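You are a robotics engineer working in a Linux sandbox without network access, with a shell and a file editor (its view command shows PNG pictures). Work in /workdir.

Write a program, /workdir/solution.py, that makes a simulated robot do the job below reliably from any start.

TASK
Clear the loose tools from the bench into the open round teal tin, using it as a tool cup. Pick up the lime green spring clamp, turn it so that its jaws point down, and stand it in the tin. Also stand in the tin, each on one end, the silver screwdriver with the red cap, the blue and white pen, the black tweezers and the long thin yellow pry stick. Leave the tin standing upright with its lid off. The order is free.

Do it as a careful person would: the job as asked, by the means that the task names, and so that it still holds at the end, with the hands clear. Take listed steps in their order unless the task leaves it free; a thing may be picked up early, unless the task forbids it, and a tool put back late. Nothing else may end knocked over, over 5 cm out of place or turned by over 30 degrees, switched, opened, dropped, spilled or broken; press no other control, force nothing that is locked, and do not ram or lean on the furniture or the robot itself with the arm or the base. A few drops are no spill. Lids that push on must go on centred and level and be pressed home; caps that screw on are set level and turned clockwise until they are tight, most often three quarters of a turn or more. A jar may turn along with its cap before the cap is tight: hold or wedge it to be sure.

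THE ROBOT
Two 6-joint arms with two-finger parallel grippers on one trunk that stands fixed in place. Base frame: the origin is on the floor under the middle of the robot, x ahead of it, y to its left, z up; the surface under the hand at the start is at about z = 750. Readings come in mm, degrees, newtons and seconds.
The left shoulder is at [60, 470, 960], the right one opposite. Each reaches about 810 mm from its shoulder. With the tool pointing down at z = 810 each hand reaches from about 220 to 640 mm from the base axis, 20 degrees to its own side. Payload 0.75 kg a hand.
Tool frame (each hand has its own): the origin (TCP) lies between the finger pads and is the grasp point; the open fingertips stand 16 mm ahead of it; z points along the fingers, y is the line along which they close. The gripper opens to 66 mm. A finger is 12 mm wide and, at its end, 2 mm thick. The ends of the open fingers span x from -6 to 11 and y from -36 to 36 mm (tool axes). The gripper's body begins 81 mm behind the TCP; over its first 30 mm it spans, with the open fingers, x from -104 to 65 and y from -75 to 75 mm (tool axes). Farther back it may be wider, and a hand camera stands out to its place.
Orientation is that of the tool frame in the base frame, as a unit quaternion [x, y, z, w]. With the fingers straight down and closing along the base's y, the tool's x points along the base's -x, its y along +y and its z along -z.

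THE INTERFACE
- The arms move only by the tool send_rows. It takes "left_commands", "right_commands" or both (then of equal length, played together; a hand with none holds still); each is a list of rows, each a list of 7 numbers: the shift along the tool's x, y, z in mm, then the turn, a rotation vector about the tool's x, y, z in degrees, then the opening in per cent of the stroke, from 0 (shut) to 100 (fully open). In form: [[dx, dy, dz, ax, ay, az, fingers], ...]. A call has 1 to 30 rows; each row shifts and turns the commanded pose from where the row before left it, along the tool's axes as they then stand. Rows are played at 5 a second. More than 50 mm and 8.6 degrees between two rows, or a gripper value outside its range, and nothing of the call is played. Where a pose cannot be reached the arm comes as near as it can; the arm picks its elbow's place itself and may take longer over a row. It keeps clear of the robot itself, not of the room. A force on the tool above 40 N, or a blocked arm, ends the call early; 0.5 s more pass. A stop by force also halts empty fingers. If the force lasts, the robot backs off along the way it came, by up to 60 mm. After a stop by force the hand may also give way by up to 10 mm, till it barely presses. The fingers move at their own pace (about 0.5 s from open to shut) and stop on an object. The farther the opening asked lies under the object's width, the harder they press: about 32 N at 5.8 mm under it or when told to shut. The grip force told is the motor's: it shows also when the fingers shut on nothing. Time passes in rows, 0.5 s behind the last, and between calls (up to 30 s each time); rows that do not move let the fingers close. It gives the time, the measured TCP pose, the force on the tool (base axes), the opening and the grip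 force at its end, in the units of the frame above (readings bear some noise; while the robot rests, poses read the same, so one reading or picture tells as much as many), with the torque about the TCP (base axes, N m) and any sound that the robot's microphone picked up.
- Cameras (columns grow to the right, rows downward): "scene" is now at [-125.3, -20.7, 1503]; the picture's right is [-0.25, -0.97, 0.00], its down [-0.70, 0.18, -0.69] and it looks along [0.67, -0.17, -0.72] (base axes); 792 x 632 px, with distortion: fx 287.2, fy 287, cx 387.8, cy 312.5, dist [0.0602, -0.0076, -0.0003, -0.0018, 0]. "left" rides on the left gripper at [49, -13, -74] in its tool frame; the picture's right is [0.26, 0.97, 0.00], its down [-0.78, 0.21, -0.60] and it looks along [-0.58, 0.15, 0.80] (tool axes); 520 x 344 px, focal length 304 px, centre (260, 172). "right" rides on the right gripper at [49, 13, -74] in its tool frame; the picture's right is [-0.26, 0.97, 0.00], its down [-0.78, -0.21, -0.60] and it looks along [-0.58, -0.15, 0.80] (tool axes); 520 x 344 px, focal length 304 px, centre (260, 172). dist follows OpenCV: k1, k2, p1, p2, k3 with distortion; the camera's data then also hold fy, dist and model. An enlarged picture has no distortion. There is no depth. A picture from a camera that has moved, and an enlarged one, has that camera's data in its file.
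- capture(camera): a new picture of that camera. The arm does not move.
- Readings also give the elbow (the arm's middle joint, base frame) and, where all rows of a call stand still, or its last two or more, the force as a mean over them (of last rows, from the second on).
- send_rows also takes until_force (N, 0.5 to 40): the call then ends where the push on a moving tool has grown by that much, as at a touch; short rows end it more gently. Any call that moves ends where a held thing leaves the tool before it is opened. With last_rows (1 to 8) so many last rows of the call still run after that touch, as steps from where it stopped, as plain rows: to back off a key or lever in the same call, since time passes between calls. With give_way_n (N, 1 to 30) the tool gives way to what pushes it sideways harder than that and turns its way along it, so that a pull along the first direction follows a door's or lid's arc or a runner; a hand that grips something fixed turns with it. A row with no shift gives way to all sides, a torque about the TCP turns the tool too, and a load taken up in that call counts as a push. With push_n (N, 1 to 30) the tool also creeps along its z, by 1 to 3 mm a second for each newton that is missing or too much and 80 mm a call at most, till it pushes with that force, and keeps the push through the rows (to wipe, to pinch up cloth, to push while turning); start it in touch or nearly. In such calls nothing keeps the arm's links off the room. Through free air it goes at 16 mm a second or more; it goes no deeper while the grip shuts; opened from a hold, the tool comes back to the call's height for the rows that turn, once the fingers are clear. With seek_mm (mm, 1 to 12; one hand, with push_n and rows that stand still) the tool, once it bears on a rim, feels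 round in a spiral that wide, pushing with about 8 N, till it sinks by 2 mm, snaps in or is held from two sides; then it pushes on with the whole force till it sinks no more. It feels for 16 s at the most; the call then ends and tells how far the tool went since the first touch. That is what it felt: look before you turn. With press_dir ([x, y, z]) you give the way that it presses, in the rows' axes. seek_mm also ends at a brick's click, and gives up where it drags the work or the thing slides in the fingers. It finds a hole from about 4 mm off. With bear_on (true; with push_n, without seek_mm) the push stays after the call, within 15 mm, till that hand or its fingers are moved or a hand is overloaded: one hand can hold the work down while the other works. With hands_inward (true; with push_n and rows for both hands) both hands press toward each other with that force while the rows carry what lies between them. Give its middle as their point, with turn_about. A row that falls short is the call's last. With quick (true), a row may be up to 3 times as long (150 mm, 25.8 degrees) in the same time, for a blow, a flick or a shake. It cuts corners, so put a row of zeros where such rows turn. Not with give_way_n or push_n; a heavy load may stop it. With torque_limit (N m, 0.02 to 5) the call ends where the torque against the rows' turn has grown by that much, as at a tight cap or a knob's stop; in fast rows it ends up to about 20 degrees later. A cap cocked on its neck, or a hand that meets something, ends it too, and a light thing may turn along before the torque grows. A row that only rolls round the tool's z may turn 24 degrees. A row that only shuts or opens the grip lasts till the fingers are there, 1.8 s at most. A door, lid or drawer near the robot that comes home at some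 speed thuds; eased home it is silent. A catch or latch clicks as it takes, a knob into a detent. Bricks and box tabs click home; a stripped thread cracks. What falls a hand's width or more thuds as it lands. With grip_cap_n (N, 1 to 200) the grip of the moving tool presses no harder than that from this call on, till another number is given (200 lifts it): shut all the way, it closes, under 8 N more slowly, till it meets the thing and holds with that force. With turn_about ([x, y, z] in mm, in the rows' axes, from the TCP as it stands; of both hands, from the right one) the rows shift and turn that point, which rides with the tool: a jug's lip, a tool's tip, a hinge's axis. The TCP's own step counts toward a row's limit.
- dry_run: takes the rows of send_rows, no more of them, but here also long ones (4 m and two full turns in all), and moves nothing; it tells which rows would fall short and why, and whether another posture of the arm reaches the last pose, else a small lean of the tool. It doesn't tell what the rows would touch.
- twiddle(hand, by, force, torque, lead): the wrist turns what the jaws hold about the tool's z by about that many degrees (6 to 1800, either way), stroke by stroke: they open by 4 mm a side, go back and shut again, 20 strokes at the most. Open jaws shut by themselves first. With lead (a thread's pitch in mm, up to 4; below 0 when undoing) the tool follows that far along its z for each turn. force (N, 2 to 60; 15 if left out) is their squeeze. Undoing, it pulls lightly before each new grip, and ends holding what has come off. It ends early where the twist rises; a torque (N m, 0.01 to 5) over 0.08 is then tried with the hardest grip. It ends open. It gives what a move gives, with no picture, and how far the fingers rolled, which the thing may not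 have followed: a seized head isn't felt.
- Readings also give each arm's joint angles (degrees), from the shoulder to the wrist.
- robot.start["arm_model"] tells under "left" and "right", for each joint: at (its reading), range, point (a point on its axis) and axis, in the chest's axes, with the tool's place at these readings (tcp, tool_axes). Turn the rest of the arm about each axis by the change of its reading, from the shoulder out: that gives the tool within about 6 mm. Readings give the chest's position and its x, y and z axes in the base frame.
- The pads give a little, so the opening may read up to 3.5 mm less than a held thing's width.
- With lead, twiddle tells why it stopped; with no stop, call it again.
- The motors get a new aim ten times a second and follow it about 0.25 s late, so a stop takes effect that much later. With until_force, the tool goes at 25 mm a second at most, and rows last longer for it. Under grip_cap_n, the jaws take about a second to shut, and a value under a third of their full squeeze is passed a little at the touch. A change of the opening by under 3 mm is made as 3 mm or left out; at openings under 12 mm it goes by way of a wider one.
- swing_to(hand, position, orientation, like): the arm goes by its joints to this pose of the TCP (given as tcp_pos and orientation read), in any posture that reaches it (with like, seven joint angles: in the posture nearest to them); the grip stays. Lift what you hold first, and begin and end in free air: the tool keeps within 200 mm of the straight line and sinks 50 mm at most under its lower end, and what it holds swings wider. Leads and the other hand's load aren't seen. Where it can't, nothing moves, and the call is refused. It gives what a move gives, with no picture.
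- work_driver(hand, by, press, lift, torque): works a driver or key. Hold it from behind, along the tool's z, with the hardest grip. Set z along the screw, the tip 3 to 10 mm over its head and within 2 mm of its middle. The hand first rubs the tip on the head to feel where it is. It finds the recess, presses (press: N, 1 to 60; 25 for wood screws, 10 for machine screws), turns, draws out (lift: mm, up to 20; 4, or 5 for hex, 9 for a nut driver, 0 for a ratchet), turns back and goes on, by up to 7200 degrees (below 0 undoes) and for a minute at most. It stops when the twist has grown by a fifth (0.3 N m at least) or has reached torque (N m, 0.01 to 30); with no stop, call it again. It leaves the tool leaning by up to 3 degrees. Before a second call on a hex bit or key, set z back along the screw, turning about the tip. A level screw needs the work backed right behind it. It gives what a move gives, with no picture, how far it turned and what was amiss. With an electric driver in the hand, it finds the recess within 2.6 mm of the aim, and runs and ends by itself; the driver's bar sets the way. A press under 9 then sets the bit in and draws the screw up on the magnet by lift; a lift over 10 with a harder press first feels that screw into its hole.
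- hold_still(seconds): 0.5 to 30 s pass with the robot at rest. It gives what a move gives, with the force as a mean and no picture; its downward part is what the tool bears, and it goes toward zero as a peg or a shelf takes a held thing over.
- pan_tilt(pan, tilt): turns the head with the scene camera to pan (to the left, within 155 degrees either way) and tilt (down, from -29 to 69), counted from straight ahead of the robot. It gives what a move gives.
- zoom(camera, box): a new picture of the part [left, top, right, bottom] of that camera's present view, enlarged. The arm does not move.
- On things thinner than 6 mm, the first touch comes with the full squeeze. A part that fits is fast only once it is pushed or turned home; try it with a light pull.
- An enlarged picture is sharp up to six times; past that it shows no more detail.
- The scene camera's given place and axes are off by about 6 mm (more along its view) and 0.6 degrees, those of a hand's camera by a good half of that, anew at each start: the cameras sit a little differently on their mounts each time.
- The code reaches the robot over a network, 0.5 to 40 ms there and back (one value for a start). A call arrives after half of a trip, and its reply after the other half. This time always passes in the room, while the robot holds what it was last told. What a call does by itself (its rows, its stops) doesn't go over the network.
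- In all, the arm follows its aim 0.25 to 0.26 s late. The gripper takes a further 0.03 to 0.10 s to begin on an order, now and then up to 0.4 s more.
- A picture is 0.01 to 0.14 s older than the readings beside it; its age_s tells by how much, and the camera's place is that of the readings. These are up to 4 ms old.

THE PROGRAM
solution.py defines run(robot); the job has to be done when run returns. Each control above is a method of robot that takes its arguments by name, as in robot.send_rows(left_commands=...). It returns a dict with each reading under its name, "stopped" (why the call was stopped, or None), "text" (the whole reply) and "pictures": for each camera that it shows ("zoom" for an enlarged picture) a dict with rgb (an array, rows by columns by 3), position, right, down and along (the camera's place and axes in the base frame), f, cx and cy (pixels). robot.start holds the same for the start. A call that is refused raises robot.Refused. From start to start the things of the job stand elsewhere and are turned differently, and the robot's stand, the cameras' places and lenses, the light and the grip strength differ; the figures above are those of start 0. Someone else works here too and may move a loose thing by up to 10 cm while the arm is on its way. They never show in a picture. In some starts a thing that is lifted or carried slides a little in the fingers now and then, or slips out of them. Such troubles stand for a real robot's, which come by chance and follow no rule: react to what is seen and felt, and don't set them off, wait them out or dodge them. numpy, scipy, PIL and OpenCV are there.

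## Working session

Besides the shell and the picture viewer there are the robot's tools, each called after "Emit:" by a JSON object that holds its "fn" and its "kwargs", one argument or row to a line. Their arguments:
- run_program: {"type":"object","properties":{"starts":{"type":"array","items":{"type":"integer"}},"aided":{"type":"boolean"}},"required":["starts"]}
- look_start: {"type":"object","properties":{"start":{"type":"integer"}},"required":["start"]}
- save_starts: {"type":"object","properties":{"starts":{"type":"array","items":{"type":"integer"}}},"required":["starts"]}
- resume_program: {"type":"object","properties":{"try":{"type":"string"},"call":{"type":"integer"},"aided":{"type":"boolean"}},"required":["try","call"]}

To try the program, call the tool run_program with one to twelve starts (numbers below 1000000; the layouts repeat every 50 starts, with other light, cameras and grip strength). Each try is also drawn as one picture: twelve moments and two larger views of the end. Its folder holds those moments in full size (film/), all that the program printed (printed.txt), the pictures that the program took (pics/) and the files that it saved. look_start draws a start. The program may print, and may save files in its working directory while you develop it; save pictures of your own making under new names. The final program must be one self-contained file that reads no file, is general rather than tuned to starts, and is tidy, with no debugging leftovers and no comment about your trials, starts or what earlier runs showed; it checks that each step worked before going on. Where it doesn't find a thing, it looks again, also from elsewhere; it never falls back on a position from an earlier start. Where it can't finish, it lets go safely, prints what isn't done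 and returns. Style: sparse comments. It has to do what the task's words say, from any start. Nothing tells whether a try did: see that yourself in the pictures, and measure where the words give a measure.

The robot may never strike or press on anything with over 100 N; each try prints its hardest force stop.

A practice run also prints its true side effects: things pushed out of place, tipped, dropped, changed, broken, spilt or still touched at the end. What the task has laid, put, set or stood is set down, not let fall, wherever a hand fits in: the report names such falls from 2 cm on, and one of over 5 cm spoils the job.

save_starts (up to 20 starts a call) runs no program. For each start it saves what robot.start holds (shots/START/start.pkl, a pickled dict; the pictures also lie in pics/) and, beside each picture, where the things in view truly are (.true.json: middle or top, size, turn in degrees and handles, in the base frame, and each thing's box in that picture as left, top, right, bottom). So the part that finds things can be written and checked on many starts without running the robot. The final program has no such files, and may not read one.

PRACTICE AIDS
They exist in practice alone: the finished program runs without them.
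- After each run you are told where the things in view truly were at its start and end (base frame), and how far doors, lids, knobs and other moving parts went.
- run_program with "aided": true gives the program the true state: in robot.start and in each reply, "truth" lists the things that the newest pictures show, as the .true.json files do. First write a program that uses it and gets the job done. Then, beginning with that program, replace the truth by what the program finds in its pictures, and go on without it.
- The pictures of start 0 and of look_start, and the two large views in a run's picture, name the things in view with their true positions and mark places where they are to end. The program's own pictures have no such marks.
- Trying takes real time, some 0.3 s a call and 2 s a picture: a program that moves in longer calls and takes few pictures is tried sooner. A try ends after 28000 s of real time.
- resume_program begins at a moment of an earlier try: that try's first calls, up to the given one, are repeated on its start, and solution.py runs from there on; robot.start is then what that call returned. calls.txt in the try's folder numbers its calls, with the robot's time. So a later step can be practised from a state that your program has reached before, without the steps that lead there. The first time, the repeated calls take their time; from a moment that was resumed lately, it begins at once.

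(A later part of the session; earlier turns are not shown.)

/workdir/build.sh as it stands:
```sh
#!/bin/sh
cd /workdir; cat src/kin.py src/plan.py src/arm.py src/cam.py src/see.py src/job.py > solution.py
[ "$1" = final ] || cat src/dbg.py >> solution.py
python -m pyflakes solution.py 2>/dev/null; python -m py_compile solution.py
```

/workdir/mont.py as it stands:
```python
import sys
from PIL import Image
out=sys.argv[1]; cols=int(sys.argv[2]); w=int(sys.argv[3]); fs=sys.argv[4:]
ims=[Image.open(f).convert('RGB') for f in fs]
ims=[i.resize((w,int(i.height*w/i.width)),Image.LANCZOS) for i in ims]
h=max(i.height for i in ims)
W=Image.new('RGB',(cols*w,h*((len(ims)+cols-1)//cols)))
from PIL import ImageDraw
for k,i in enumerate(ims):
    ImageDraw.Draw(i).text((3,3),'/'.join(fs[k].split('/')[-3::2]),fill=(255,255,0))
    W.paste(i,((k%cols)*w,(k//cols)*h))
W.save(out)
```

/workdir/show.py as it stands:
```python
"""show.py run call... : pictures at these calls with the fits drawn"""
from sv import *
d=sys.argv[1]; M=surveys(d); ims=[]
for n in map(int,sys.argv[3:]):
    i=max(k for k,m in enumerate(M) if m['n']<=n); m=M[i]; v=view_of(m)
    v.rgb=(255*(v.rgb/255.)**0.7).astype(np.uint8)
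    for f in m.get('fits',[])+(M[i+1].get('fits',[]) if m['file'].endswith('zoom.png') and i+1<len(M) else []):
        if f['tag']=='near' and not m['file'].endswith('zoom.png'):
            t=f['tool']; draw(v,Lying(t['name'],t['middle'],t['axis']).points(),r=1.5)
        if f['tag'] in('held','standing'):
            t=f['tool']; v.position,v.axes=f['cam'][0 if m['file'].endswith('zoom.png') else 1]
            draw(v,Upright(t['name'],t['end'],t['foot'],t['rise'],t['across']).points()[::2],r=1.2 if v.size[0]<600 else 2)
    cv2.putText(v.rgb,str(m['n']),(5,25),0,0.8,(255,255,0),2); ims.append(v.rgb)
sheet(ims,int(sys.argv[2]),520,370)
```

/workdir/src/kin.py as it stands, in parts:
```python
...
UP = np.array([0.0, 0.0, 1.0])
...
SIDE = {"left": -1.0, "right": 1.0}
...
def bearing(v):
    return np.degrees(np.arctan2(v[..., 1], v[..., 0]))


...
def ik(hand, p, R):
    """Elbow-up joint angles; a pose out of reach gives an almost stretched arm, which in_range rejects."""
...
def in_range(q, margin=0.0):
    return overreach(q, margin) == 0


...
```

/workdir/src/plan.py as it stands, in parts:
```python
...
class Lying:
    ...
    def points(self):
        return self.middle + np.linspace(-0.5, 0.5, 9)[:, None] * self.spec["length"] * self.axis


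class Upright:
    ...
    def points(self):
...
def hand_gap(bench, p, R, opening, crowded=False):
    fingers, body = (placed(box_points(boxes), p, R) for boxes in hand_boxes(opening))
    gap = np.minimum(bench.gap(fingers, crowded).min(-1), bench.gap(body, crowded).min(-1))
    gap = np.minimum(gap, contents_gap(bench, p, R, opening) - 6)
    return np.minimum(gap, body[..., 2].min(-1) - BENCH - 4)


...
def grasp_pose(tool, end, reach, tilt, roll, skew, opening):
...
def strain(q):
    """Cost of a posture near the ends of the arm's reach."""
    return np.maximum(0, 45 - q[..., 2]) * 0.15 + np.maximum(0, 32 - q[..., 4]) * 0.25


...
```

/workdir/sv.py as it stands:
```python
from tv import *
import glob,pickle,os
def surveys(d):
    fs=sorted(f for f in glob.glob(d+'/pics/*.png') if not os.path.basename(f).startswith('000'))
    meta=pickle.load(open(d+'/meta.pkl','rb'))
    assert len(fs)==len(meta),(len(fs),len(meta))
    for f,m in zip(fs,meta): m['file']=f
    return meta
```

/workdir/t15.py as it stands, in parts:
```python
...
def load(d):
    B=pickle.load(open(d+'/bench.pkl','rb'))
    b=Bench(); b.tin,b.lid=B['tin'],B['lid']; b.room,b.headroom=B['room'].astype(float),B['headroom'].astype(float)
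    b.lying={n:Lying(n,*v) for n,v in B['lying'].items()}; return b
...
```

```bash
cd /workdir && sed -n 1,30p runs/025_start20/log.txt | cut -c1-260; sed -n 1,32p runs/025_start20/trace.txt | cut -c1-170
```

```text
 20 SURVEY t=33 tin 0.67, tin 0.83, lid 0.39, lid 0.97, cla 0.78, twe 0.36, sti -0.00, scr -1.00, pen 0.83, cla -1.00, twe 0.51, sti 0.78, scr 0.83, pen 0.03, twe 0.21, twe 0.51, twe 0.10, twe 0.17, twe 0.10, twe 0.01, twe 0.03, twe 0.74 tin [433.1 93.9 750.0]
 20 RELAY to [400.0 -70.0] -45.00
 20 PICK clamp right [-1.0 45.0 -12.0 18.0 -42.0 13.2]
 22   near 0.75 [24.0 8.5] -2.59
 23 TEXT stops so far: 1, the hardest at 40 N
 23 TEXT stopped in row 4 (right hand): the force on the tool passed its limit at 40 N (the readings are from after the stop); the commanded pose is now the measured one
 23 STOP stopped in row 4 (right hand): the force on the tool passed its limit at 40 N (the readings are from after the stop); the commanded pose is now the measured one
 24 STOP stopped in row 5 (right hand): the force on the tool passed its limit at 40 N (the readings are from after the stop); the commanded pose is now the measured one
 25   near 0.33 [1.9 0.2] -0.90
 26 STOP stopped in row 3 (right hand): the force on the tool passed its limit at 40 N (the readings are from after the stop); the commanded pose is now the measured one
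 27 STOP stopped in row 5 (right hand): the force on the tool passed its limit at 40 N (the readings are from after the stop); the commanded pose is now the measured one
 28   near 0.17 [-1.4 1.6] -2.29
 29 STOP stopped in row 5 (right hand): the force on the tool passed its limit at 40 N (the readings are from after the stop); the commanded pose is now the measured one
 30 STOP stopped in row 11 (right hand): the force on the tool passed its limit at 40 N (the readings are from after the stop); the commanded pose is now the measured one
 31   near 0.25 [-0.4 -0.7] -0.63
 47   felt True [-2.9 -2.3 -31.9] astray [1.4 1.4] force [4.0 4.9 -1.5]
 49 TEXT left_mean force: [-0.15, -0.21, -0.29]
 49 TEXT right_mean force: [12.46, 13.41, -2.69]
 51 SETBACK it is not in the fingers
 51   tight route right 5.49 5.49 136.68
 52 RESYNC right [1.6 0.5 -4.4] [-1.6 1.2 0.2]
 69 SURVEY t=97 tin 0.66, tin 0.83, lid 0.39, lid 0.97, cla 0.78, twe 0.35, sti -0.00, scr -1.00, pen 0.83, cla -1.00, twe 0.51, sti 0.78, scr 0.83, pen 0.03, twe 0.21, twe 0.51, twe 0.10, twe 0.17, twe 0.10, twe 0.01, twe 0.50, twe 0.74 tin [432.9 94.0 750.0]
 69 RELAY to [400.0 -70.0] -45.00
 69 PICK clamp right [-1.0 45.0 -12.0 18.0 -42.0 24.2]
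 71   near 0.76 [23.9 5.1] -2.81
 72 STOP stopped in row 4 (right hand): the force on the tool passed its limit at 40 N (the readings are from after the stop); the commanded pose is now the measured one
 73 STOP stopped in row 2 (right hand): the force on the tool passed its limit at 40 N (the readings are from after the stop); the commanded pose is now the measured one
 74   near 0.49 [0.0 3.1] -2.98
 78   felt True [1.1 1.9 0.1] astray [3.7 0.8] force [-25.0 -30.6 5.0]
 81 STOP stopped in row 2 (right hand): the force on the tool passed its limit at 40 N (the readings are from after the stop); the commanded pose is now the measured one
  1 l run<run        p [303.1 485.7 1003.7] cmd-p [-2.5 1.8 1.9] F [11.2 0.0 5.7] w 66.0/66 g 0 q [ -5 -28 128   1  70  -1]
  2 r run<run        p [301.8 -485.8 1003.8] cmd-p [-1.3 -2.3 1.8] F [11.6 0.0 4.6] w 66.0/66 g 0 q [ -5 -28 128   1  70  -1]
 12 r travel<further_views p [422.9 -324.5 968.1] cmd-p [2.7 0.8 -1.3] F [-14.3 -5.6 -4.9] w 66.0/66 g 0 q [22 13 90  0 84  0]
 14 r travel<park    p [302.2 -484.6 1003.7] cmd-p [-1.6 -2.2 1.9] F [10.4 0.9 4.5] w 66.0/66 g 0 q [ -4 -28 128   1  70  -1]
 15 r travel<further_views p [435.3 -140.6 967.8] cmd-p [-0.5 1.6 -2.3] F [-18.3 -17.2 -7.3] w 66.0/66 g 0 q [41 37 53  0 99  1]
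 17 r travel<park    p [303.3 -485.1 1004.5] cmd-p [-2.8 -3.0 1.1] F [11.2 -0.8 5.1] w 66.0/66 g 0 q [ -4 -28 128   1  70  -1]
 18 l travel<further_views p [433.5 142.3 968.9] cmd-p [1.3 -3.3 -3.4] F [-18.9 16.1 -7.7] w 66.0/66 g 0 q [41 36 54  0 98  0]
 20 l travel<park    p [301.2 486.3 1002.8] cmd-p [-0.6 0.5 2.8] F [11.4 1.0 6.1] w 66.0/66 g 0 q [ -5 -28 128   1  70  -1]
 21 r travel<pick    p [504.7 -42.4 823.1] cmd-p [1.0 -2.6 -5.7] F [-8.4 -8.5 3.6] w 66.0/66 g 0 q [ 50  57  45 -20  68   8]
 23 r line<pick      p [529.8 -30.1 820.6] cmd-p [-0.2 -4.8 -25.1] F [12.5 14.4 0.6] w 60.9/61 g 0 q [ 49  68  24 -19  76   6]
 24 r line<pick      p [532.8 -27.1 824.8] cmd-p [-3.0 -8.5 -38.3] F [1.1 0.8 0.6] w 60.9/61 g 0 q [ 49  68  24 -19  75   7]
 26 r line<pick      p [534.5 -26.9 840.9] cmd-p [-4.6 -9.7 -46.7] F [-15.7 -19.0 0.1] w 60.9/61 g 0 q [ 49  67  22 -19  77   6]
 27 r line<pick      p [536.1 -25.8 840.8] cmd-p [-3.8 -9.8 -53.8] F [16.8 18.5 -1.6] w 60.9/61 g 0 q [ 49  67  22 -19  77   7]
 29 r line<pick      p [535.7 -27.0 856.6] cmd-p [-10.2 -8.7 -62.0] F [-12.6 -14.8 -0.9] w 60.9/61 g 0 q [ 49  66  21 -20  79   9]
 30 r line<pick      p [535.0 -27.9 833.9] cmd-p [-9.0 -6.9 -49.0] F [14.7 16.0 -1.4] w 60.9/61 g 0 q [ 49  67  23 -20  76  10]
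 32 r line<feel      p [533.0 -30.2 819.8] cmd-p [1.8 2.3 10.2] F [17.8 20.5 -3.9] w 60.9/61 g 0 q [ 49  68  25 -20  75  10]
 33 r feel<pick      p [531.6 -31.0 817.3] cmd-p [2.2 2.4 10.7] F [24.7 27.8 -5.2] w 60.9/61 g 0 q [ 49  67  27 -20  74  11]
 34 r feel<pick      p [530.8 -31.6 814.5] cmd-p [2.6 2.8 11.5] F [25.2 27.8 -4.7] w 60.9/61 g 0 q [ 49  66  29 -20  73  11]
 35 r feel<pick      p [530.8 -31.6 814.7] cmd-p [2.5 2.8 9.3] F [8.2 8.7 -4.4] w 60.9/61 g 0 q [ 49  66  28 -20  73  11]
 36 r feel<pick      p [531.4 -31.2 815.3] cmd-p [1.9 2.4 6.7] F [15.1 18.0 -3.6] w 60.9/61 g 0 q [ 49  67  28 -20  73  11]
 37 r feel<pick      p [531.0 -31.2 811.6] cmd-p [1.9 2.2 8.4] F [19.3 22.4 -5.5] w 60.9/61 g 0 q [ 49  67  29 -20  73  11]
 38 r feel<pick      p [531.3 -31.2 810.3] cmd-p [1.5 2.1 7.7] F [24.5 26.3 -4.1] w 60.9/61 g 0 q [ 49  67  29 -20  72  11]
 39 r feel<pick      p [530.5 -32.0 805.6] cmd-p [2.0 2.7 10.4] F [25.3 29.7 -4.2] w 60.9/61 g 0 q [ 49  67  30 -20  72  11]
 40 r feel<pick      p [530.4 -32.0 805.6] cmd-p [2.2 2.9 8.4] F [0.9 -0.6 -5.3] w 60.9/61 g 0 q [ 49  66  30 -20  71  12]
 41 r feel<pick      p [531.5 -30.6 809.0] cmd-p [1.2 1.7 3.0] F [9.2 10.1 -2.5] w 60.9/61 g 0 q [ 49  67  29 -20  72  12]
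 42 r feel<pick      p [531.2 -31.1 804.3] cmd-p [1.1 1.8 5.7] F [20.9 24.8 -3.6] w 60.9/61 g 0 q [ 49  66  31 -20  71  12]
 43 r feel<pick      p [530.8 -31.5 801.9] cmd-p [1.3 2.0 6.1] F [7.7 10.0 -4.6] w 60.9/61 g 0 q [ 49  66  31 -20  70  12]
 44 r feel<pick      p [530.1 -32.5 796.3] cmd-p [1.9 2.9 9.7] F [24.3 27.3 -5.5] w 60.9/61 g 0 q [ 49  67  32 -21  70  12]
 45 r feel<pick      p [530.8 -32.0 798.6] cmd-p [1.5 2.8 5.4] F [-4.3 -4.7 -4.6] w 60.9/61 g 0 q [ 49  66  32 -20  70  12]
 46 r feel<pick      p [531.8 -30.5 801.8] cmd-p [0.5 1.5 0.2] F [-12.3 -14.2 -2.8] w 60.9/61 g 0 q [ 49  67  31 -20  70  12]
 47 r feel<pick      p [532.1 -30.2 802.0] cmd-p [-0.4 0.7 -2.0] F [4.0 4.9 -1.5] w 60.9/61 g 0 q [ 49  66  31 -20  70  12]
 48 r grip<pick      p [532.1 -30.1 802.2] cmd-p [-0.4 0.6 1.8] F [4.2 3.8 -4.3] w 60.9/61 g 0 q [ 49  66  31 -20  70  12]
```

```bash
cd /workdir && ./build.sh; python show.py runs/025_start20 3 5 22 25 31 55 71; cp v/a.png v/b.png;  sed -n 1,22p runs/025_start64/log.txt | cut -c1-260; python show.py runs/025_start64 3 5 8 11 25 28 31; python mont.py v/c.png 1 1560 v/b.png v/a.png
```

```text
  6 SURVEY t=5 tin 0.93, tin 0.93, lid 0.37, lid 0.97, cla 0.81, twe 0.40, sti -0.01, scr -1.00, pen 0.78, cla -1.00, twe 0.80, sti 0.84, scr 0.80, pen 0.08 tin [562.6 86.6 750.0] cla[615.6 -52.2 111.3] twe[534.2 258.2 10.8] pen[512.3 -205.6 -20.7] sti[506.5 3
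  6 RELAY to [460.0 5.0] 0.00
  6 PICK clamp right [1.0 32.0 38.0 -18.0 -28.0 8.7]
  8   near 0.72 [-11.4 11.4] -1.27
 11   near 0.70 [2.3 -6.0] -3.56
 14   near 0.75 [-0.4 -0.4] -0.22
 17   felt True [1.0 -0.5 -8.2] astray [2.5 -2.3] force [-21.9 -16.8 16.0]
 19 TEXT left_mean force: [5.01, -0.12, 0.04]
 19 TEXT right_mean force: [-2.03, -2.77, 7.61]
 21 SETBACK it is not in the fingers
 25 SURVEY t=30 tin 0.93, tin 0.93, lid 0.37, lid 0.97, cla 0.81, twe 0.41, sti -0.01, scr -1.00, pen 0.79, cla -1.00, twe 0.80, sti 0.84, scr 0.80, pen 0.09 tin [562.7 86.7 750.0] cla[626.0 -50.0 96.4] twe[533.8 258.2 10.8] pen[512.3 -205.6 -21.0] sti[506.5 3
 25 RELAY to [460.0 5.0] 0.00
 25 PICK clamp right [1.0 32.0 33.0 -24.0 -28.0 23.6]
 27   near 0.72 [-14.4 1.0] -3.92
 30   near 0.79 [1.7 -4.8] -1.35
 34   felt True [1.3 -1.5 -16.2] astray [0.2 2.1] force [4.8 5.1 9.0]
 38 SETBACK it is not in the fingers
 42 SURVEY t=54 tin 0.93, tin 0.93, lid 0.38, lid 0.97, cla 0.80, twe 0.41, sti -0.01, scr -1.00, pen 0.79, cla -1.00, twe 0.80, sti 0.84, scr 0.80, pen 0.08 tin [562.5 86.6 750.0] cla[628.9 -53.0 95.6] twe[534.2 258.2 10.8] pen[512.3 -205.6 -21.1] sti[506.6 3
 42 RELAY to [460.0 5.0] 0.00
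 42 PICK clamp right [1.0 32.0 38.0 -18.0 -28.0 30.4]
 44   near 0.75 [-11.3 3.4] -2.49
 47   near 0.76 [1.8 -6.4] -2.41
```

View /workdir/v/c.png

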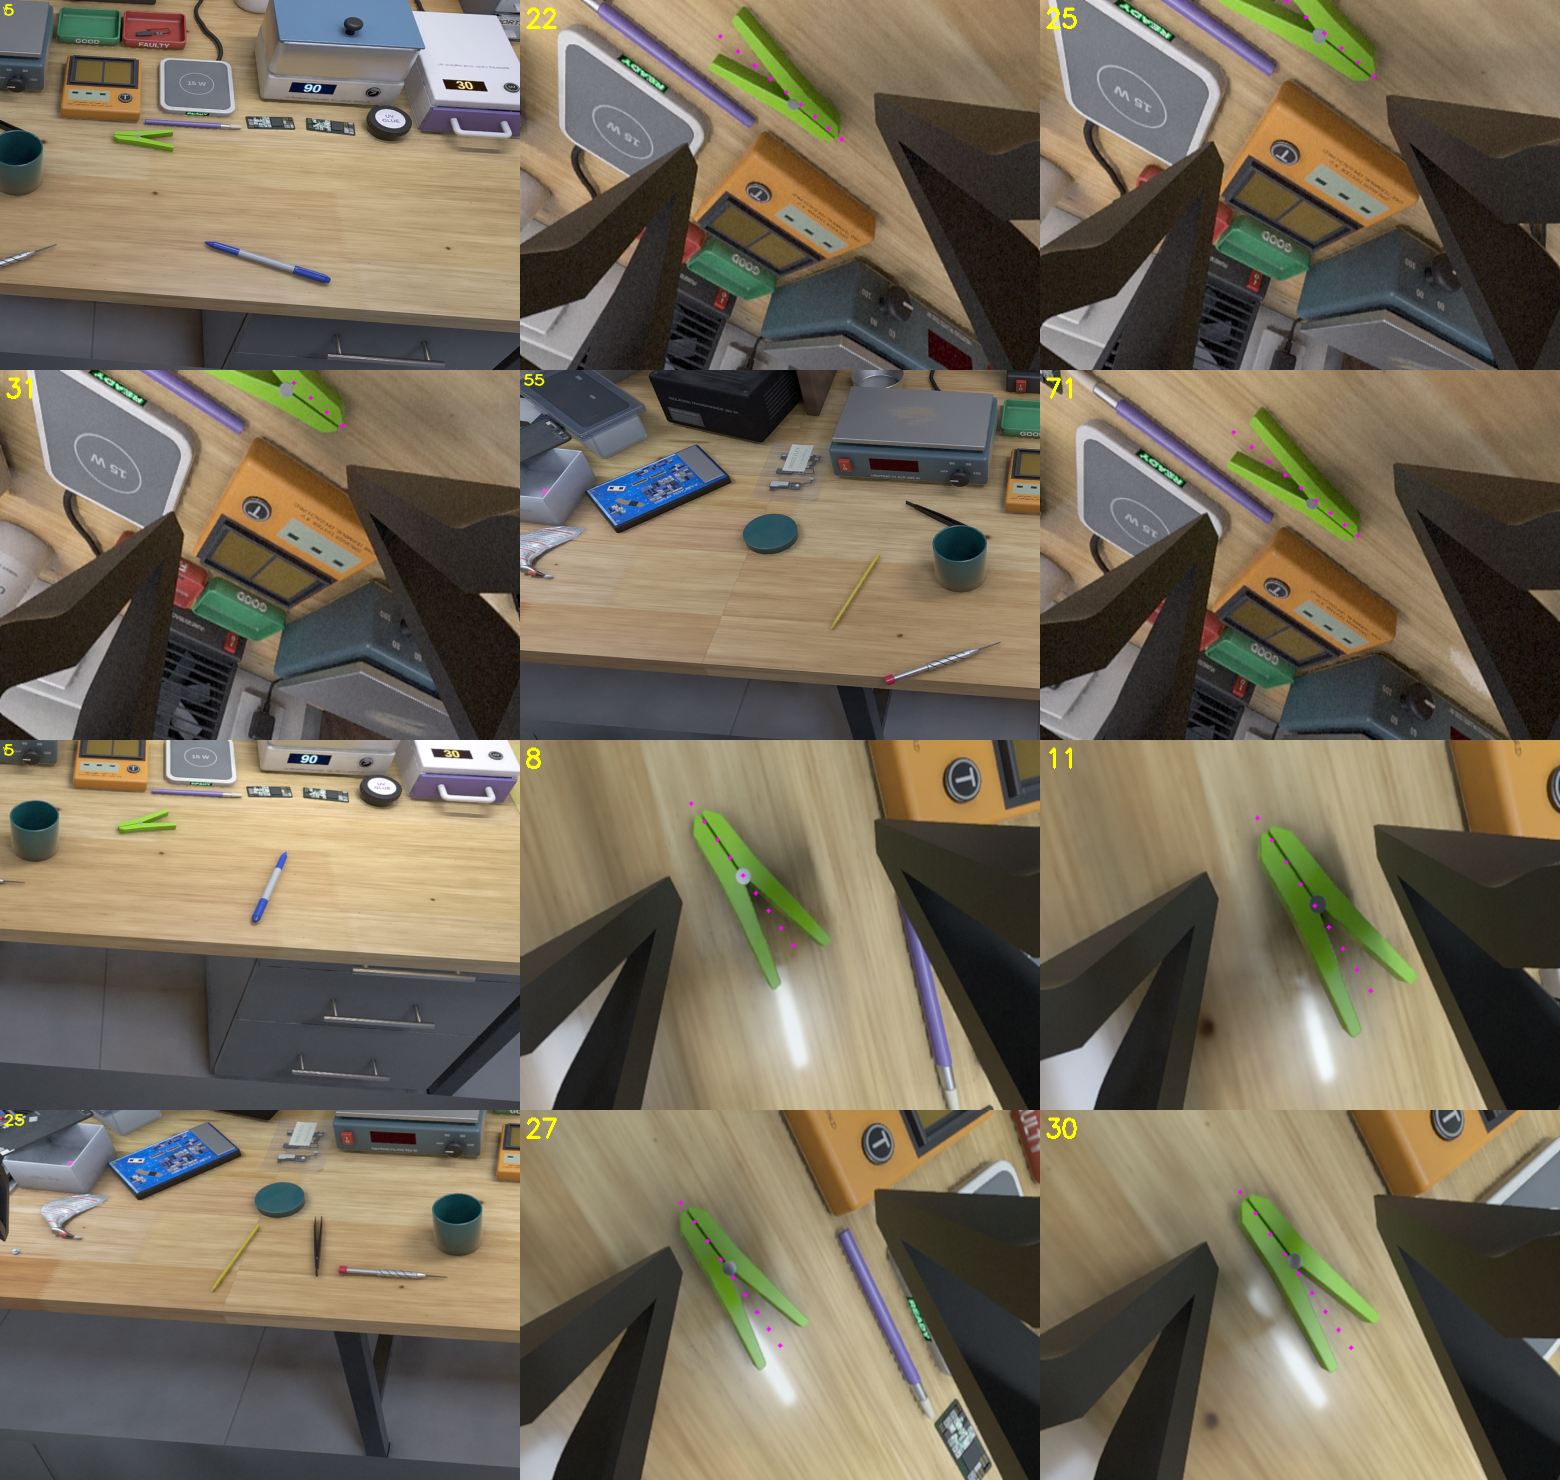

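```bash
cd /workdir && cat t15.py t13.py tv.py | head -80; sed -n 1,1p runs/025_start20/log.txt | cut -c250-420; sed -n 1,22p runs/025_start64/trace.txt | cut -c1-170
```

```text
from sv import *
import pickle,glob
def load(d):
    B=pickle.load(open(d+'/bench.pkl','rb'))
    b=Bench(); b.tin,b.lid=B['tin'],B['lid']; b.room,b.headroom=B['room'].astype(float),B['headroom'].astype(float)
    b.lying={n:Lying(n,*v) for n,v in B['lying'].items()}; return b
if __name__=='__main__':
  b=load('runs/024_start64')
  for m in (0,1,1,2,3):
    c,g,s=best_relay(b,b.lying['clamp'],misses=m); print(m,round(c,1),g.hand,g.end,g.tilt,g.roll,g.skew,g.opening,s.middle,bearing(s.axis))
from sv import *
import pickle
B=pickle.load(open('runs/024_start64/bench.pkl','rb'))
b=Bench(); b.tin,b.lid=B['tin'],B['lid']; b.room,b.headroom=B['room'].astype(float),B['headroom'].astype(float)
b.lying={n:Lying(n,*v) for n,v in B['lying'].items()}
tool=b.lying['clamp']; rows=[]
for hand in SIDE:
  for end,reach in ((1,32),(-1,45)):
    for tilt in (-44,-36,-24,-12,0,12,24,33,38):
      for roll in (-24,-18,-12,-6,0,6,12,18,24):
        for skew in (-56,-42,-28,-14,0,14,28,42,56):
            o=min(40+0.5*abs(skew),64); p,R=grasp_pose(tool,end,reach,tilt,roll,skew,o)
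            q,ab=ik(hand,p,R),ik(hand,p+50*UP,R)
            if in_range(q,3) and in_range(ab,2):
                gap=hand_gap(b,p+np.outer([0,25,50],UP),R,o).min()
                if gap>1: rows.append((round(0.014*roll**2+0.003*skew**2+float(strain(q)),1),hand,end,tilt,roll,skew,round(gap),q.round()))
for r in sorted(rows,key=lambda r:r[0]):
    if r[3]>-30: print(r)
import sys,time; from ds import *
exec(''.join(open(f'src/{n}.py').read() for n in ('kin','plan','cam','see')))
exec(open('src/proto.py').read().split('PARK =')[0])
np.set_printoptions(precision=1,suppress=True,linewidth=200)
def view_of(m):
    p=load_pic(m['file']); v=View(p); v.rgb=p['rgb'].copy(); return v
def draw(v,pts,col=(255,0,255),r=1):
    for u in v.project(pts).reshape(-1,2):
        if np.isfinite(u).all() and abs(u).max()<5000: cv2.circle(v.rgb,(int(u[0]*16-8),int(u[1]*16-8)),int(r*16),col,-1,cv2.LINE_AA,4)
def draw_tin(v,tin): draw(v,pillar(tin,30,TIN_RIM),(0,255,255))
def sheet(ims,cols,w,h):
    ims=[cv2.resize(a,(w,h),interpolation=cv2.INTER_AREA) for a in ims]
    while len(ims)%cols: ims.append(np.zeros((h,w,3),np.uint8))
    Image.fromarray(np.vstack([np.hstack(ims[i:i+cols]) for i in range(0,len(ims),cols)])).save('v/a.png')
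93.9 750.0] cla[509.4 -50.9 87.8] twe[542.1 112.3 -114.5] pen[328.4 -184.4 72.2] sti[397.1 208.0 165.5] scr[301.0 97.3 -61.4]
  1 l run<run        p [300.8 485.6 1004.3] cmd-p [-0.2 1.9 1.3] F [10.0 0.2 4.8] w 66.0/66 g 0 q [ -4 -28 128   0  70   0]
  2 r run<run        p [302.1 -489.6 1004.7] cmd-p [-1.4 3.4 0.9] F [10.0 -1.3 5.1] w 66.0/66 g 0 q [ -4 -28 128   0  70   0]
  7 r travel<pick    p [607.5 -62.6 808.9] cmd-p [-2.3 5.3 3.9] F [-3.7 -2.1 6.2] w 66.0/66 g 0 q [ 31  59  51  31  39 102]
  9 r line<pick      p [596.9 -49.9 790.1] cmd-p [-3.4 6.5 3.2] F [4.6 2.5 4.6] w 54.1/54 g 0 q [ 33  59  55  33  33 102]
 10 r line<pick      p [595.5 -47.8 783.5] cmd-p [-0.1 8.2 7.8] F [-18.6 -11.5 6.2] w 54.1/54 g 0 q [ 33  60  54  33  33 102]
 12 r line<pick      p [597.6 -55.0 785.4] cmd-p [2.8 8.8 33.6] F [22.9 13.4 -8.9] w 54.1/54 g 0 q [ 33  59  56  30  31 107]
 13 r line<pick      p [600.1 -53.7 788.3] cmd-p [1.1 8.9 28.7] F [13.6 7.4 -6.2] w 54.1/54 g 0 q [ 33  58  57  31  30 106]
 15 r line<feel      p [598.4 -55.7 780.1] cmd-p [-4.6 4.8 -4.5] F [-0.9 -0.9 8.1] w 53.8/54 g 0 q [ 33  59  57  31  29 106]
 16 r feel<pick      p [598.9 -55.5 780.1] cmd-p [-5.1 6.3 -6.5] F [-25.5 -16.2 13.8] w 54.5/54 g 2 q [ 33  59  57  31  29 105]
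 17 r feel<pick      p [601.1 -54.2 780.1] cmd-p [-7.4 6.6 -8.5] F [-21.9 -16.8 16.0] w 54.5/54 g 1 q [ 33  60  56  31  30 106]
 18 r grip<pick      p [601.1 -54.3 780.1] cmd-p [-7.4 6.7 -4.5] F [-2.6 -3.7 10.1] w 54.1/54 g 1 q [ 33  60  56  30  30 106]
 19 r grip<pick      p [599.1 -54.2 775.0] cmd-p [-5.4 6.6 0.6] F [-4.8 -3.4 8.0] w 25.7/26 g 0 q [ 33  60  56  30  30 107]
 20 r grip<pick      p [598.1 -53.6 769.7] cmd-p [-4.4 6.0 -1.2] F [-14.1 -10.0 11.3] w 0.0/0 g 26 q [ 34  61  56  30  30 107]
 21 r line<pick      p [596.4 -56.6 808.8] cmd-p [2.3 5.6 31.5] F [17.8 12.9 -7.9] w 0.0/0 g 26 q [ 34  56  56  24  34 112]
 22 r travel<park    p [303.7 -489.0 1004.7] cmd-p [-5.2 1.3 0.5] F [11.6 0.1 2.4] w 66.0/66 g 0 q [ -4 -28 128  -1  70   0]
 26 r travel<pick    p [616.0 -55.2 813.0] cmd-p [-2.8 3.9 2.5] F [2.7 1.9 5.3] w 66.0/66 g 0 q [ 37  58  52  -2  32 143]
 28 r line<pick      p [602.7 -56.3 787.5] cmd-p [1.7 10.0 33.7] F [22.5 18.4 -8.5] w 54.1/54 g 0 q [ 39  58  58 -10  26 154]
 29 r line<pick      p [602.8 -51.1 792.4] cmd-p [3.2 10.9 33.9] F [-2.7 -2.0 -5.4] w 54.1/54 g 0 q [ 39  58  57 -11  26 155]
 31 r line<feel      p [601.9 -54.5 776.7] cmd-p [-1.3 7.0 7.8] F [-16.9 -14.7 5.2] w 54.1/54 g 0 q [ 39  59  57 -12  26 155]
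 32 r feel<pick      p [603.7 -53.2 776.3] cmd-p [-2.2 5.6 6.2] F [-18.2 -16.2 5.1] w 54.1/54 g 0 q [ 39  60  56 -12  26 155]
 33 r feel<pick      p [603.8 -53.1 776.3] cmd-p [-2.2 4.8 4.2] F [-7.8 -6.9 6.7] w 54.1/54 g 0 q [ 39  60  56 -12  26 155]
 34 r feel<pick      p [604.1 -52.6 776.2] cmd-p [-2.4 3.6 2.3] F [4.8 5.1 9.0] w 53.8/54 g 0 q [ 39  60  56 -12  26 155]
```

```bash
cd /workdir && cat > t13.py <<'EOF'
from t15 import *
d=sys.argv[1]; name=sys.argv[2]; b=load(d); tool=b.lying[name]; rows=[]
M=surveys(d)
for t in M[1]['truth']+M[2]['truth']:
    if t.get('name') in ('lime spring clamp','clamp arm','teal tin','blue pen','yellow pry stick','speaker tester','glue brush'): print(t['name'],t.get('centre'),t.get('yaw'))
print(tool.middle,bearing(tool.axis),b.tin)
for hand in SIDE:
  for end,reach in ((1,32),(-1,45)):
    for tilt in (-44,-36,-24,-12,0,12,24,33,38):
      for roll in (-24,-18,-12,-6,0,6,12,18,24):
        for skew in (-56,-42,-28,-14,0,14,28,42,56):
            o=min(40+0.5*abs(skew),64); p,R=grasp_pose(tool,end,reach,tilt,roll,skew,o)
            q,ab=ik(hand,p,R),ik(hand,p+50*UP,R)
            if in_range(q,3) and in_range(ab,2):
                gap=hand_gap(b,p+np.outer([0,25,50],UP),R,o).min()
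                s=np.radians(abs(skew)); w=17/np.cos(s)+12*np.tan(s); hgt=w*np.sin(np.radians(abs(roll)+3))
                if gap>-20 and hgt<7.5: rows.append((round(0.014*roll**2+0.003*skew**2+float(strain(q)),1),hand,end,tilt,roll,skew,round(gap),round(hgt,1),q.round()))
for r in sorted(rows,key=lambda r:r[0])[:45]: print(*r)
EOF
python t13.py runs/025_start20 clamp; python t13.py runs/025_start64 clamp
```

```text
lime spring clamp [545.0, -49.0, 755.0] -90.0
teal tin None 4.0
blue pen [353.0, -184.0, 755.0] 72.0
yellow pry stick [418.0, 211.0, 752.0] -14.0
lime spring clamp [545.0, -49.0, 755.0] -90.0
teal tin None 4.0
blue pen [353.0, -184.0, 755.0] 72.0
yellow pry stick [418.0, 211.0, 752.0] -14.0
[509.4 -50.9 755. ] 87.80991115586696 [433.1  93.9 750. ]
0.0 right 1 24 0 0 -3 0.9 [ 37.  57.  57.  23.  52. 117.]
0.0 right 1 33 0 0 -3 0.9 [ 35.  55.  65.  38.  46. 103.]
0.0 right 1 38 0 0 -3 0.9 [33. 55. 68. 47. 43. 94.]
0.0 right -1 -44 0 0 -3 0.9 [ 32.  55.  71.  58.  43. -96.]
0.0 right -1 -36 0 0 -3 0.9 [ 34.  55.  66.  43.  44. -81.]
0.0 right -1 -24 0 0 -3 0.9 [ 37.  58.  56.  23.  53. -62.]
0.5 right 1 12 -6 0 -3 2.7 [ 42.  59.  51.   5.  58. 131.]
0.5 right 1 24 -6 0 -3 2.7 [ 38.  54.  64.  21.  44. 116.]
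0.5 right 1 24 6 0 -3 2.7 [ 36.  61.  48.  26.  62. 119.]
0.5 right 1 33 -6 0 -3 2.7 [36. 52. 71. 38. 38. 99.]
0.5 right 1 33 6 0 -3 2.7 [ 33.  58.  58.  38.  54. 107.]
0.5 right 1 38 -6 0 -3 2.7 [34. 52. 74. 49. 36. 88.]
0.5 right 1 38 6 0 -3 2.7 [ 32.  57.  62.  46.  51. 100.]
0.5 right -1 -44 -6 0 -3 2.7 [ 31.  57.  66.  55.  49. -89.]
0.5 right -1 -44 6 0 -3 2.7 [  33.   52.   76.   62.   36. -104.]
0.5 right -1 -36 -6 0 -3 2.7 [ 33.  58.  60.  42.  52. -76.]
0.5 right -1 -36 6 0 -3 2.7 [ 35.  52.  72.  44.  37. -86.]
0.5 right -1 -24 -6 0 -3 2.7 [ 36.  62.  47.  25.  63. -61.]
0.5 right -1 -24 6 0 -3 2.7 [ 39.  54.  63.  20.  44. -63.]
0.5 right -1 -12 6 0 -3 2.7 [ 42.  60.  49.   5.  59. -49.]
0.6 left 1 -44 0 14 -3 1.1 [ 41.  62.  56.  47.  34. -70.]
0.6 right 1 12 0 -14 -3 1.1 [ 41.  61.  46.   7.  63. 144.]
0.6 right 1 24 0 -14 -3 1.1 [ 39.  54.  64.  20.  44. 133.]
0.6 right 1 24 0 14 -3 1.1 [ 36.  62.  47.  25.  63. 104.]
0.6 right 1 33 0 -14 -3 1.1 [ 37.  51.  73.  36.  34. 116.]
0.6 right 1 33 0 14 -3 1.1 [33. 61. 53. 36. 59. 94.]
0.6 right 1 38 0 14 -3 1.1 [32. 61. 55. 43. 58. 88.]
0.6 right -1 -44 0 14 -3 1.1 [ 30.  61.  57.  51.  58. -99.]
0.6 right -1 -36 0 -14 -3 1.1 [ 36.  51.  75.  42.  32. -70.]
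0.6 right -1 -36 0 14 -3 1.1 [ 33.  61.  54.  40.  58. -89.]
0.6 right -1 -24 0 -14 -3 1.1 [ 39.  54.  62.  19.  45. -46.]
0.6 right -1 -24 0 14 -3 1.1 [ 36.  63.  46.  24.  64. -75.]
0.9 right -1 -12 0 -14 -3 1.1 [ 41.  63.  43.   7.  64. -35.]
1.0 right 1 38 0 -14 -3 1.1 [ 36.  50.  77.  49.  30. 103.]
1.1 left 1 -36 -6 14 -3 3.2 [ 44.  61.  52.  26.  36. -53.]
1.1 left -1 33 6 14 -11 3.2 [ 45.  62.  50.  21.  39. 131.]
1.1 left -1 38 6 14 -9 3.2 [ 44.  60.  56.  32.  33. 121.]
1.1 right 1 12 -6 -14 -3 3.2 [ 43.  58.  53.   1.  56. 148.]
1.1 right 1 12 -6 14 -3 3.2 [ 41.  61.  47.   9.  61. 115.]
1.1 right 1 24 -6 -14 -3 3.2 [ 40.  51.  69.  14.  37. 136.]
1.1 right 1 24 -6 14 -3 3.2 [ 37.  57.  57.  24.  53. 101.]
1.1 right 1 24 6 -14 -3 3.2 [ 37.  56.  58.  24.  51. 131.]
1.1 right 1 33 -6 14 -3 3.2 [34. 56. 62. 38. 50. 88.]
1.1 right 1 33 6 -14 -3 3.2 [ 35.  53.  69.  38.  41. 117.]
1.1 right 1 38 -6 14 -3 3.2 [32. 57. 63. 46. 50. 81.]
lime spring clamp [605.0, -40.0, 755.0] -69.0
teal tin None 113.0
blue pen [497.0, -196.0, 755.0] -21.0
yellow pry stick [489.0, 358.0, 752.0] -11.0
lime spring clamp [605.0, -40.0, 755.0] -69.0
teal tin None 113.0
blue pen [497.0, -196.0, 755.0] -21.0
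yellow pry stick [489.0, 358.0, 752.0] -11.0
[615.6 -52.2 755. ] 111.25080446336311 [562.6  86.6 750. ]
11.1 right -1 -44 0 -56 27 2.5 [ 33.  61.  56.  38.  25. -52.]
```

```bash
cd /workdir && python - <<'EOF'
import pickle,glob
s=pickle.load(open(sorted(glob.glob('shots/*/start.pkl'))[0],'rb'))
for j in s['arm_model']['right']['joints'] if 'joints' in s['arm_model']['right'] else s['arm_model']['right'].items(): print(j)
EOF
cat > t17.py <<'EOF'
from t15 import *
d=sys.argv[1]; b=load(d)
ims=[]
for k in (1,5,12):
    h=b.headroom[:,:,k]; im=np.clip(h*4+20,0,255).astype(np.uint8); im=cv2.cvtColor(cv2.resize(im.T,None,fx=6,fy=6,interpolation=cv2.INTER_NEAREST),cv2.COLOR_GRAY2RGB)
    for t in b.lying.values():
        for p in t.points(): cv2.circle(im,(int(p[0]-190+3),int(p[1]+600+3)),2,(255,0,255),-1)
    cv2.circle(im,(int(b.tin[0]-190+3),int(b.tin[1]+603)),30,(0,200,200),1)
    ims.append(np.rot90(im[300:950],1)[:,::-1])
Image.fromarray(np.hstack(ims)).save('v/a.png')
EOF
python t17.py runs/025_start20
```

```text
('at', [52.4, 19.27, 0.0, 67.9, -0.01, 93.53, 52.24])
('range', [[-175.0, 175.0], [-104.0, 70.0], [0.0, 0.0], [2.0, 178.0], [-175.0, 175.0], [-105.0, 126.0], [-175.0, 175.0]])
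('point', [[60.0, -470.0, -48.0], [60.0, -470.0, 0.0], [60.0, -470.0, 0.0], [154.7, -347.0, 263.5], [276.6, -188.7, 273.4], [337.5, -109.6, 278.3], [336.7, -110.6, 173.6]])
('axis', [[0.0, 0.0, 1.0], [-0.7923, 0.6101, 0.0], [0.0, 0.0, 0.0], [-0.7923, 0.6101, 0.0], [0.6094, 0.7914, 0.0493], [-0.7923, 0.6101, -0.0002], [-0.0073, -0.0098, -0.9999]])
('slides', [False, False, False, False, False, False, False])
('tcp', [336.1, -111.6, 78.6])
('tool_axes', [[-1.0, -0.002, 0.0065], [-0.0021, 1.0, -0.0098], [-0.0065, -0.0098, -0.9999]])
```

View /workdir/v/a.png

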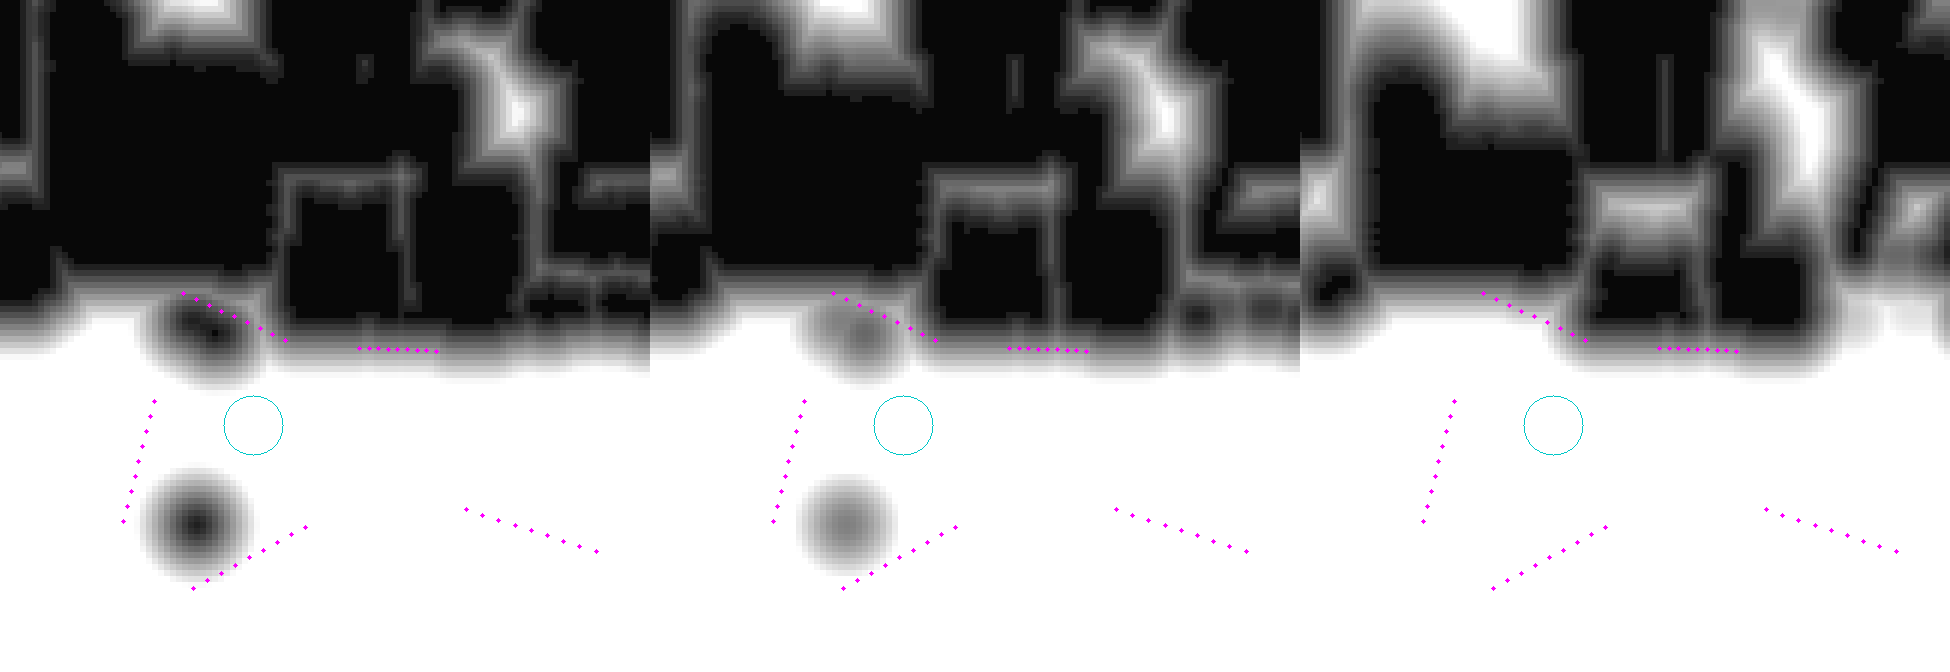

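```bash
cd /workdir && cat > t18.py <<'EOF'
from sv import *
N=dict(pen='blue pen',stick='yellow pry stick',tweezers='black tweezers')
S,F,L=[],[],[]
for d in sorted(glob.glob('runs/02[1-5]_*'))+sorted(glob.glob('runs/01[6-9]_*')):
    try: M=pickle.load(open(d+'/meta.pkl','rb'))
    except Exception: continue
    truth={}; row=[]; sv=None; last=None
    for m in M:
        for t in m['truth']:
            if t.get('centre'): truth[t['name']]=np.array(t['centre'][:2])
        for f in m.get('fits',[]):
            if f['tag']=='survey':
                last=None
                if sv is None:
                    e=[f['lying'][n]['middle'][:2]-truth[N[n]] for n in N if n in f['lying'] and N[n] in truth]
                    if e: sv=np.median(e,0); S.append(sv)
            if f['tag']=='near' and f['tool']['name'] in N and N[f['tool']['name']] in truth:
                e=f['tool']['middle'][:2]-truth[N[f['tool']['name']]]
                h='R' if 'right' in str(m['keys']) else ''
                if last is None: F.append(e); row.append([e,e])
                row[-1][1]=e; last=e
    L+=[r[1] for r in row]
    if sv is not None: print(d[5:],np.round(sv),' '.join('(%.0f %.0f|%.0f %.0f)'%(*a,*b) for a,b in row[:6]))
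for A in (S,F,L): A=np.array(A); print(len(A),A.mean(0),A.std(0))
EOF
python t18.py | tail -42
```

```text
021_start52 [3. 9.] (0 -2|2 -1) (-5 4|-5 5) (-2 -4|1 -4)
021_start54 [24.  3.] (6 -2|4 -4) (-0 0|-3 -1) (-3 -4|-0 -6) (1 -9|-1 -9)
021_start56 [  5. -16.] (0 -0|2 -1) (1 2|1 3) (-0 -1|-1 1)
021_start57 [ 7. -2.] (-5 6|-6 5) (-6 1|-7 -0) (-4 -1|-6 -2)
021_start58 [-2.  7.] (1 10|-0 9) (1 11|1 10) (4 -10|6 -11) (4 4|4 2)
021_start59 [10.  5.] (-0 1|-0 2) (-4 -6|-4 -5) (6 -0|5 1) (-2 2|-1 -1) (-2 -5|-2 -3)
021_start60 [ -7. -10.] (5 -5|5 -4) (-2 -2|-3 -2) (-6 -5|-6 -9)
024_start59 [10.  5.] (-2 2|-0 1) (-6 -7|-5 -4) (7 -0|5 3) (-2 -2|0 -6) (-0 -4|-0 -2)
024_start61 [ 9. -2.] (-4 0|-3 1) (1 3|1 4) (-2 0|-2 1)
024_start62 [11. -8.] (6 -2|3 -5) (-2 12|-2 8) (2 3|-1 0) (2 3|-2 1)
024_start63 [ 5. -3.] (-6 3|-5 5) (8 -1|10 2) (-9 -15|-7 -12) (4 5|6 7)
024_start64 [15. -7.] (2 -4|1 -3) (5 -1|3 -1) (-6 4|-5 0) (-3 -8|-5 -7)
024_start65 [-7.  3.] (-1 3|0 5) (4 -1|4 1) (-2 4|-1 5)
024_start66 [-3. -3.] (-6 -6|-6 -4) (-4 -6|-4 -4) (1 1|-1 3)
024_start67 [13. -3.] (-6 1|-7 6) (1 -2|0 3) (8 -1|9 2) (3 -13|8 -17)
025_start14 [ 1. -5.] (5 -0|4 -1) (6 -0|4 -1) (-5 -1|-2 -5) (-4 -4|-7 -3)
025_start20 [-21.  -3.] (-8 -4|-6 -1) (-3 -7|-2 -6) (-9 -5|-7 -3) (-1 -6|0 -5) (-0 -3|1 -2) (-10 -9|-9 -7)
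025_start21 [ 6. -2.] (4 -3|5 -5) (1 5|1 5) (5 3|4 -0)
025_start22 [17. -2.] (2 -6|1 -6) (8 -5|5 -5) (-8 -15|-6 -16)
025_start23 [-0.  8.] (0 3|0 3) (2 2|2 1) (-1 10|-1 10)
025_start24 [8. 3.] (-9 -2|-11 -4) (8 -1|5 -3) (1 1|2 2) (-2 -4|-4 -4)
025_start25 [-3. -4.] (4 -1|3 -1) (-0 1|4 1) (2 0|2 -2) (0 1|-1 -0) (-1 -5|-2 -4) (1 -0|2 -2)
025_start64 [15. -7.] (2 -3|-0 -3) (2 -1|1 -1) (-5 3|-5 0) (-1 -7|-3 -6)
017_start10 [-4. 10.] (1 -4|4 -4) (-3 -1|-2 -2) (-7 -4|-3 -10)
017_start15 [-2.  1.] (-1 -2|1 1) (-4 2|-4 5) (-3 2|-2 1)
017_start16 [-8.  0.] (1 -0|1 2) (-4 0|-3 4) (-2 3|-2 4)
017_start17 [-3.  8.] (-21 1|-21 6) (-4 4|-5 8) (12 1|11 3) (0 -20|6 -23)
017_start18 [ 2. -7.] (-1 -13|-4 -16) (-1 9|-5 6) (-0 -2|1 -3) (-1 -1|1 -2) (0 -1|1 -2)
017_start19 [ 3. -4.] (-5 -5|-4 -5) (-10 -2|-9 -2) (-9 -2|-9 -3)
017_start3 [-17. -11.] (3 6|2 7) (-2 -1|-1 0) (7 10|7 12)
017_start9 [ 4. -1.] (-5 -4|-3 -5) (2 -4|1 -3) (4 -6|2 -6) (-4 -4|-3 -7) (1 -13|0 -10)
018_start16 [-7.  1.] (1 0|0 2) (-6 3|-5 5) (-1 3|-3 4)
018_start18 [ 2. -7.] (-6 -14|-4 -16) (-1 7|-4 6) (-0 -1|0 -2)
018_start50 [-11.  -8.] (-2 -4|-3 0) (4 -0|4 -0) (-5 8|-8 8)
018_start51 [-6.  0.] (-2 -4|-1 -2) (2 -3|3 -3) (-2 -2|-1 -4)
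018_start52 [2. 9.] (1 -0|2 -2) (-5 4|-5 5) (-2 -2|-0 -5)
018_start53 [-10.  13.] (-3 3|-2 3) (-0 4|4 4) (4 7|5 8)
018_start54 [24.  4.] (7 -2|4 -3) (3 4|1 3) (-1 -4|1 -5) (2 -10|0 -9)
018_start55 [0. 9.] (-3 9|-2 9) (0 1|1 2) (7 -7|6 -6)
40 [ 1.9 -0.4] [9.8 6.5]
150 [-1.1 -1.1] [4.9 5.2]
150 [-1. -1.] [4.8 5.5]
```

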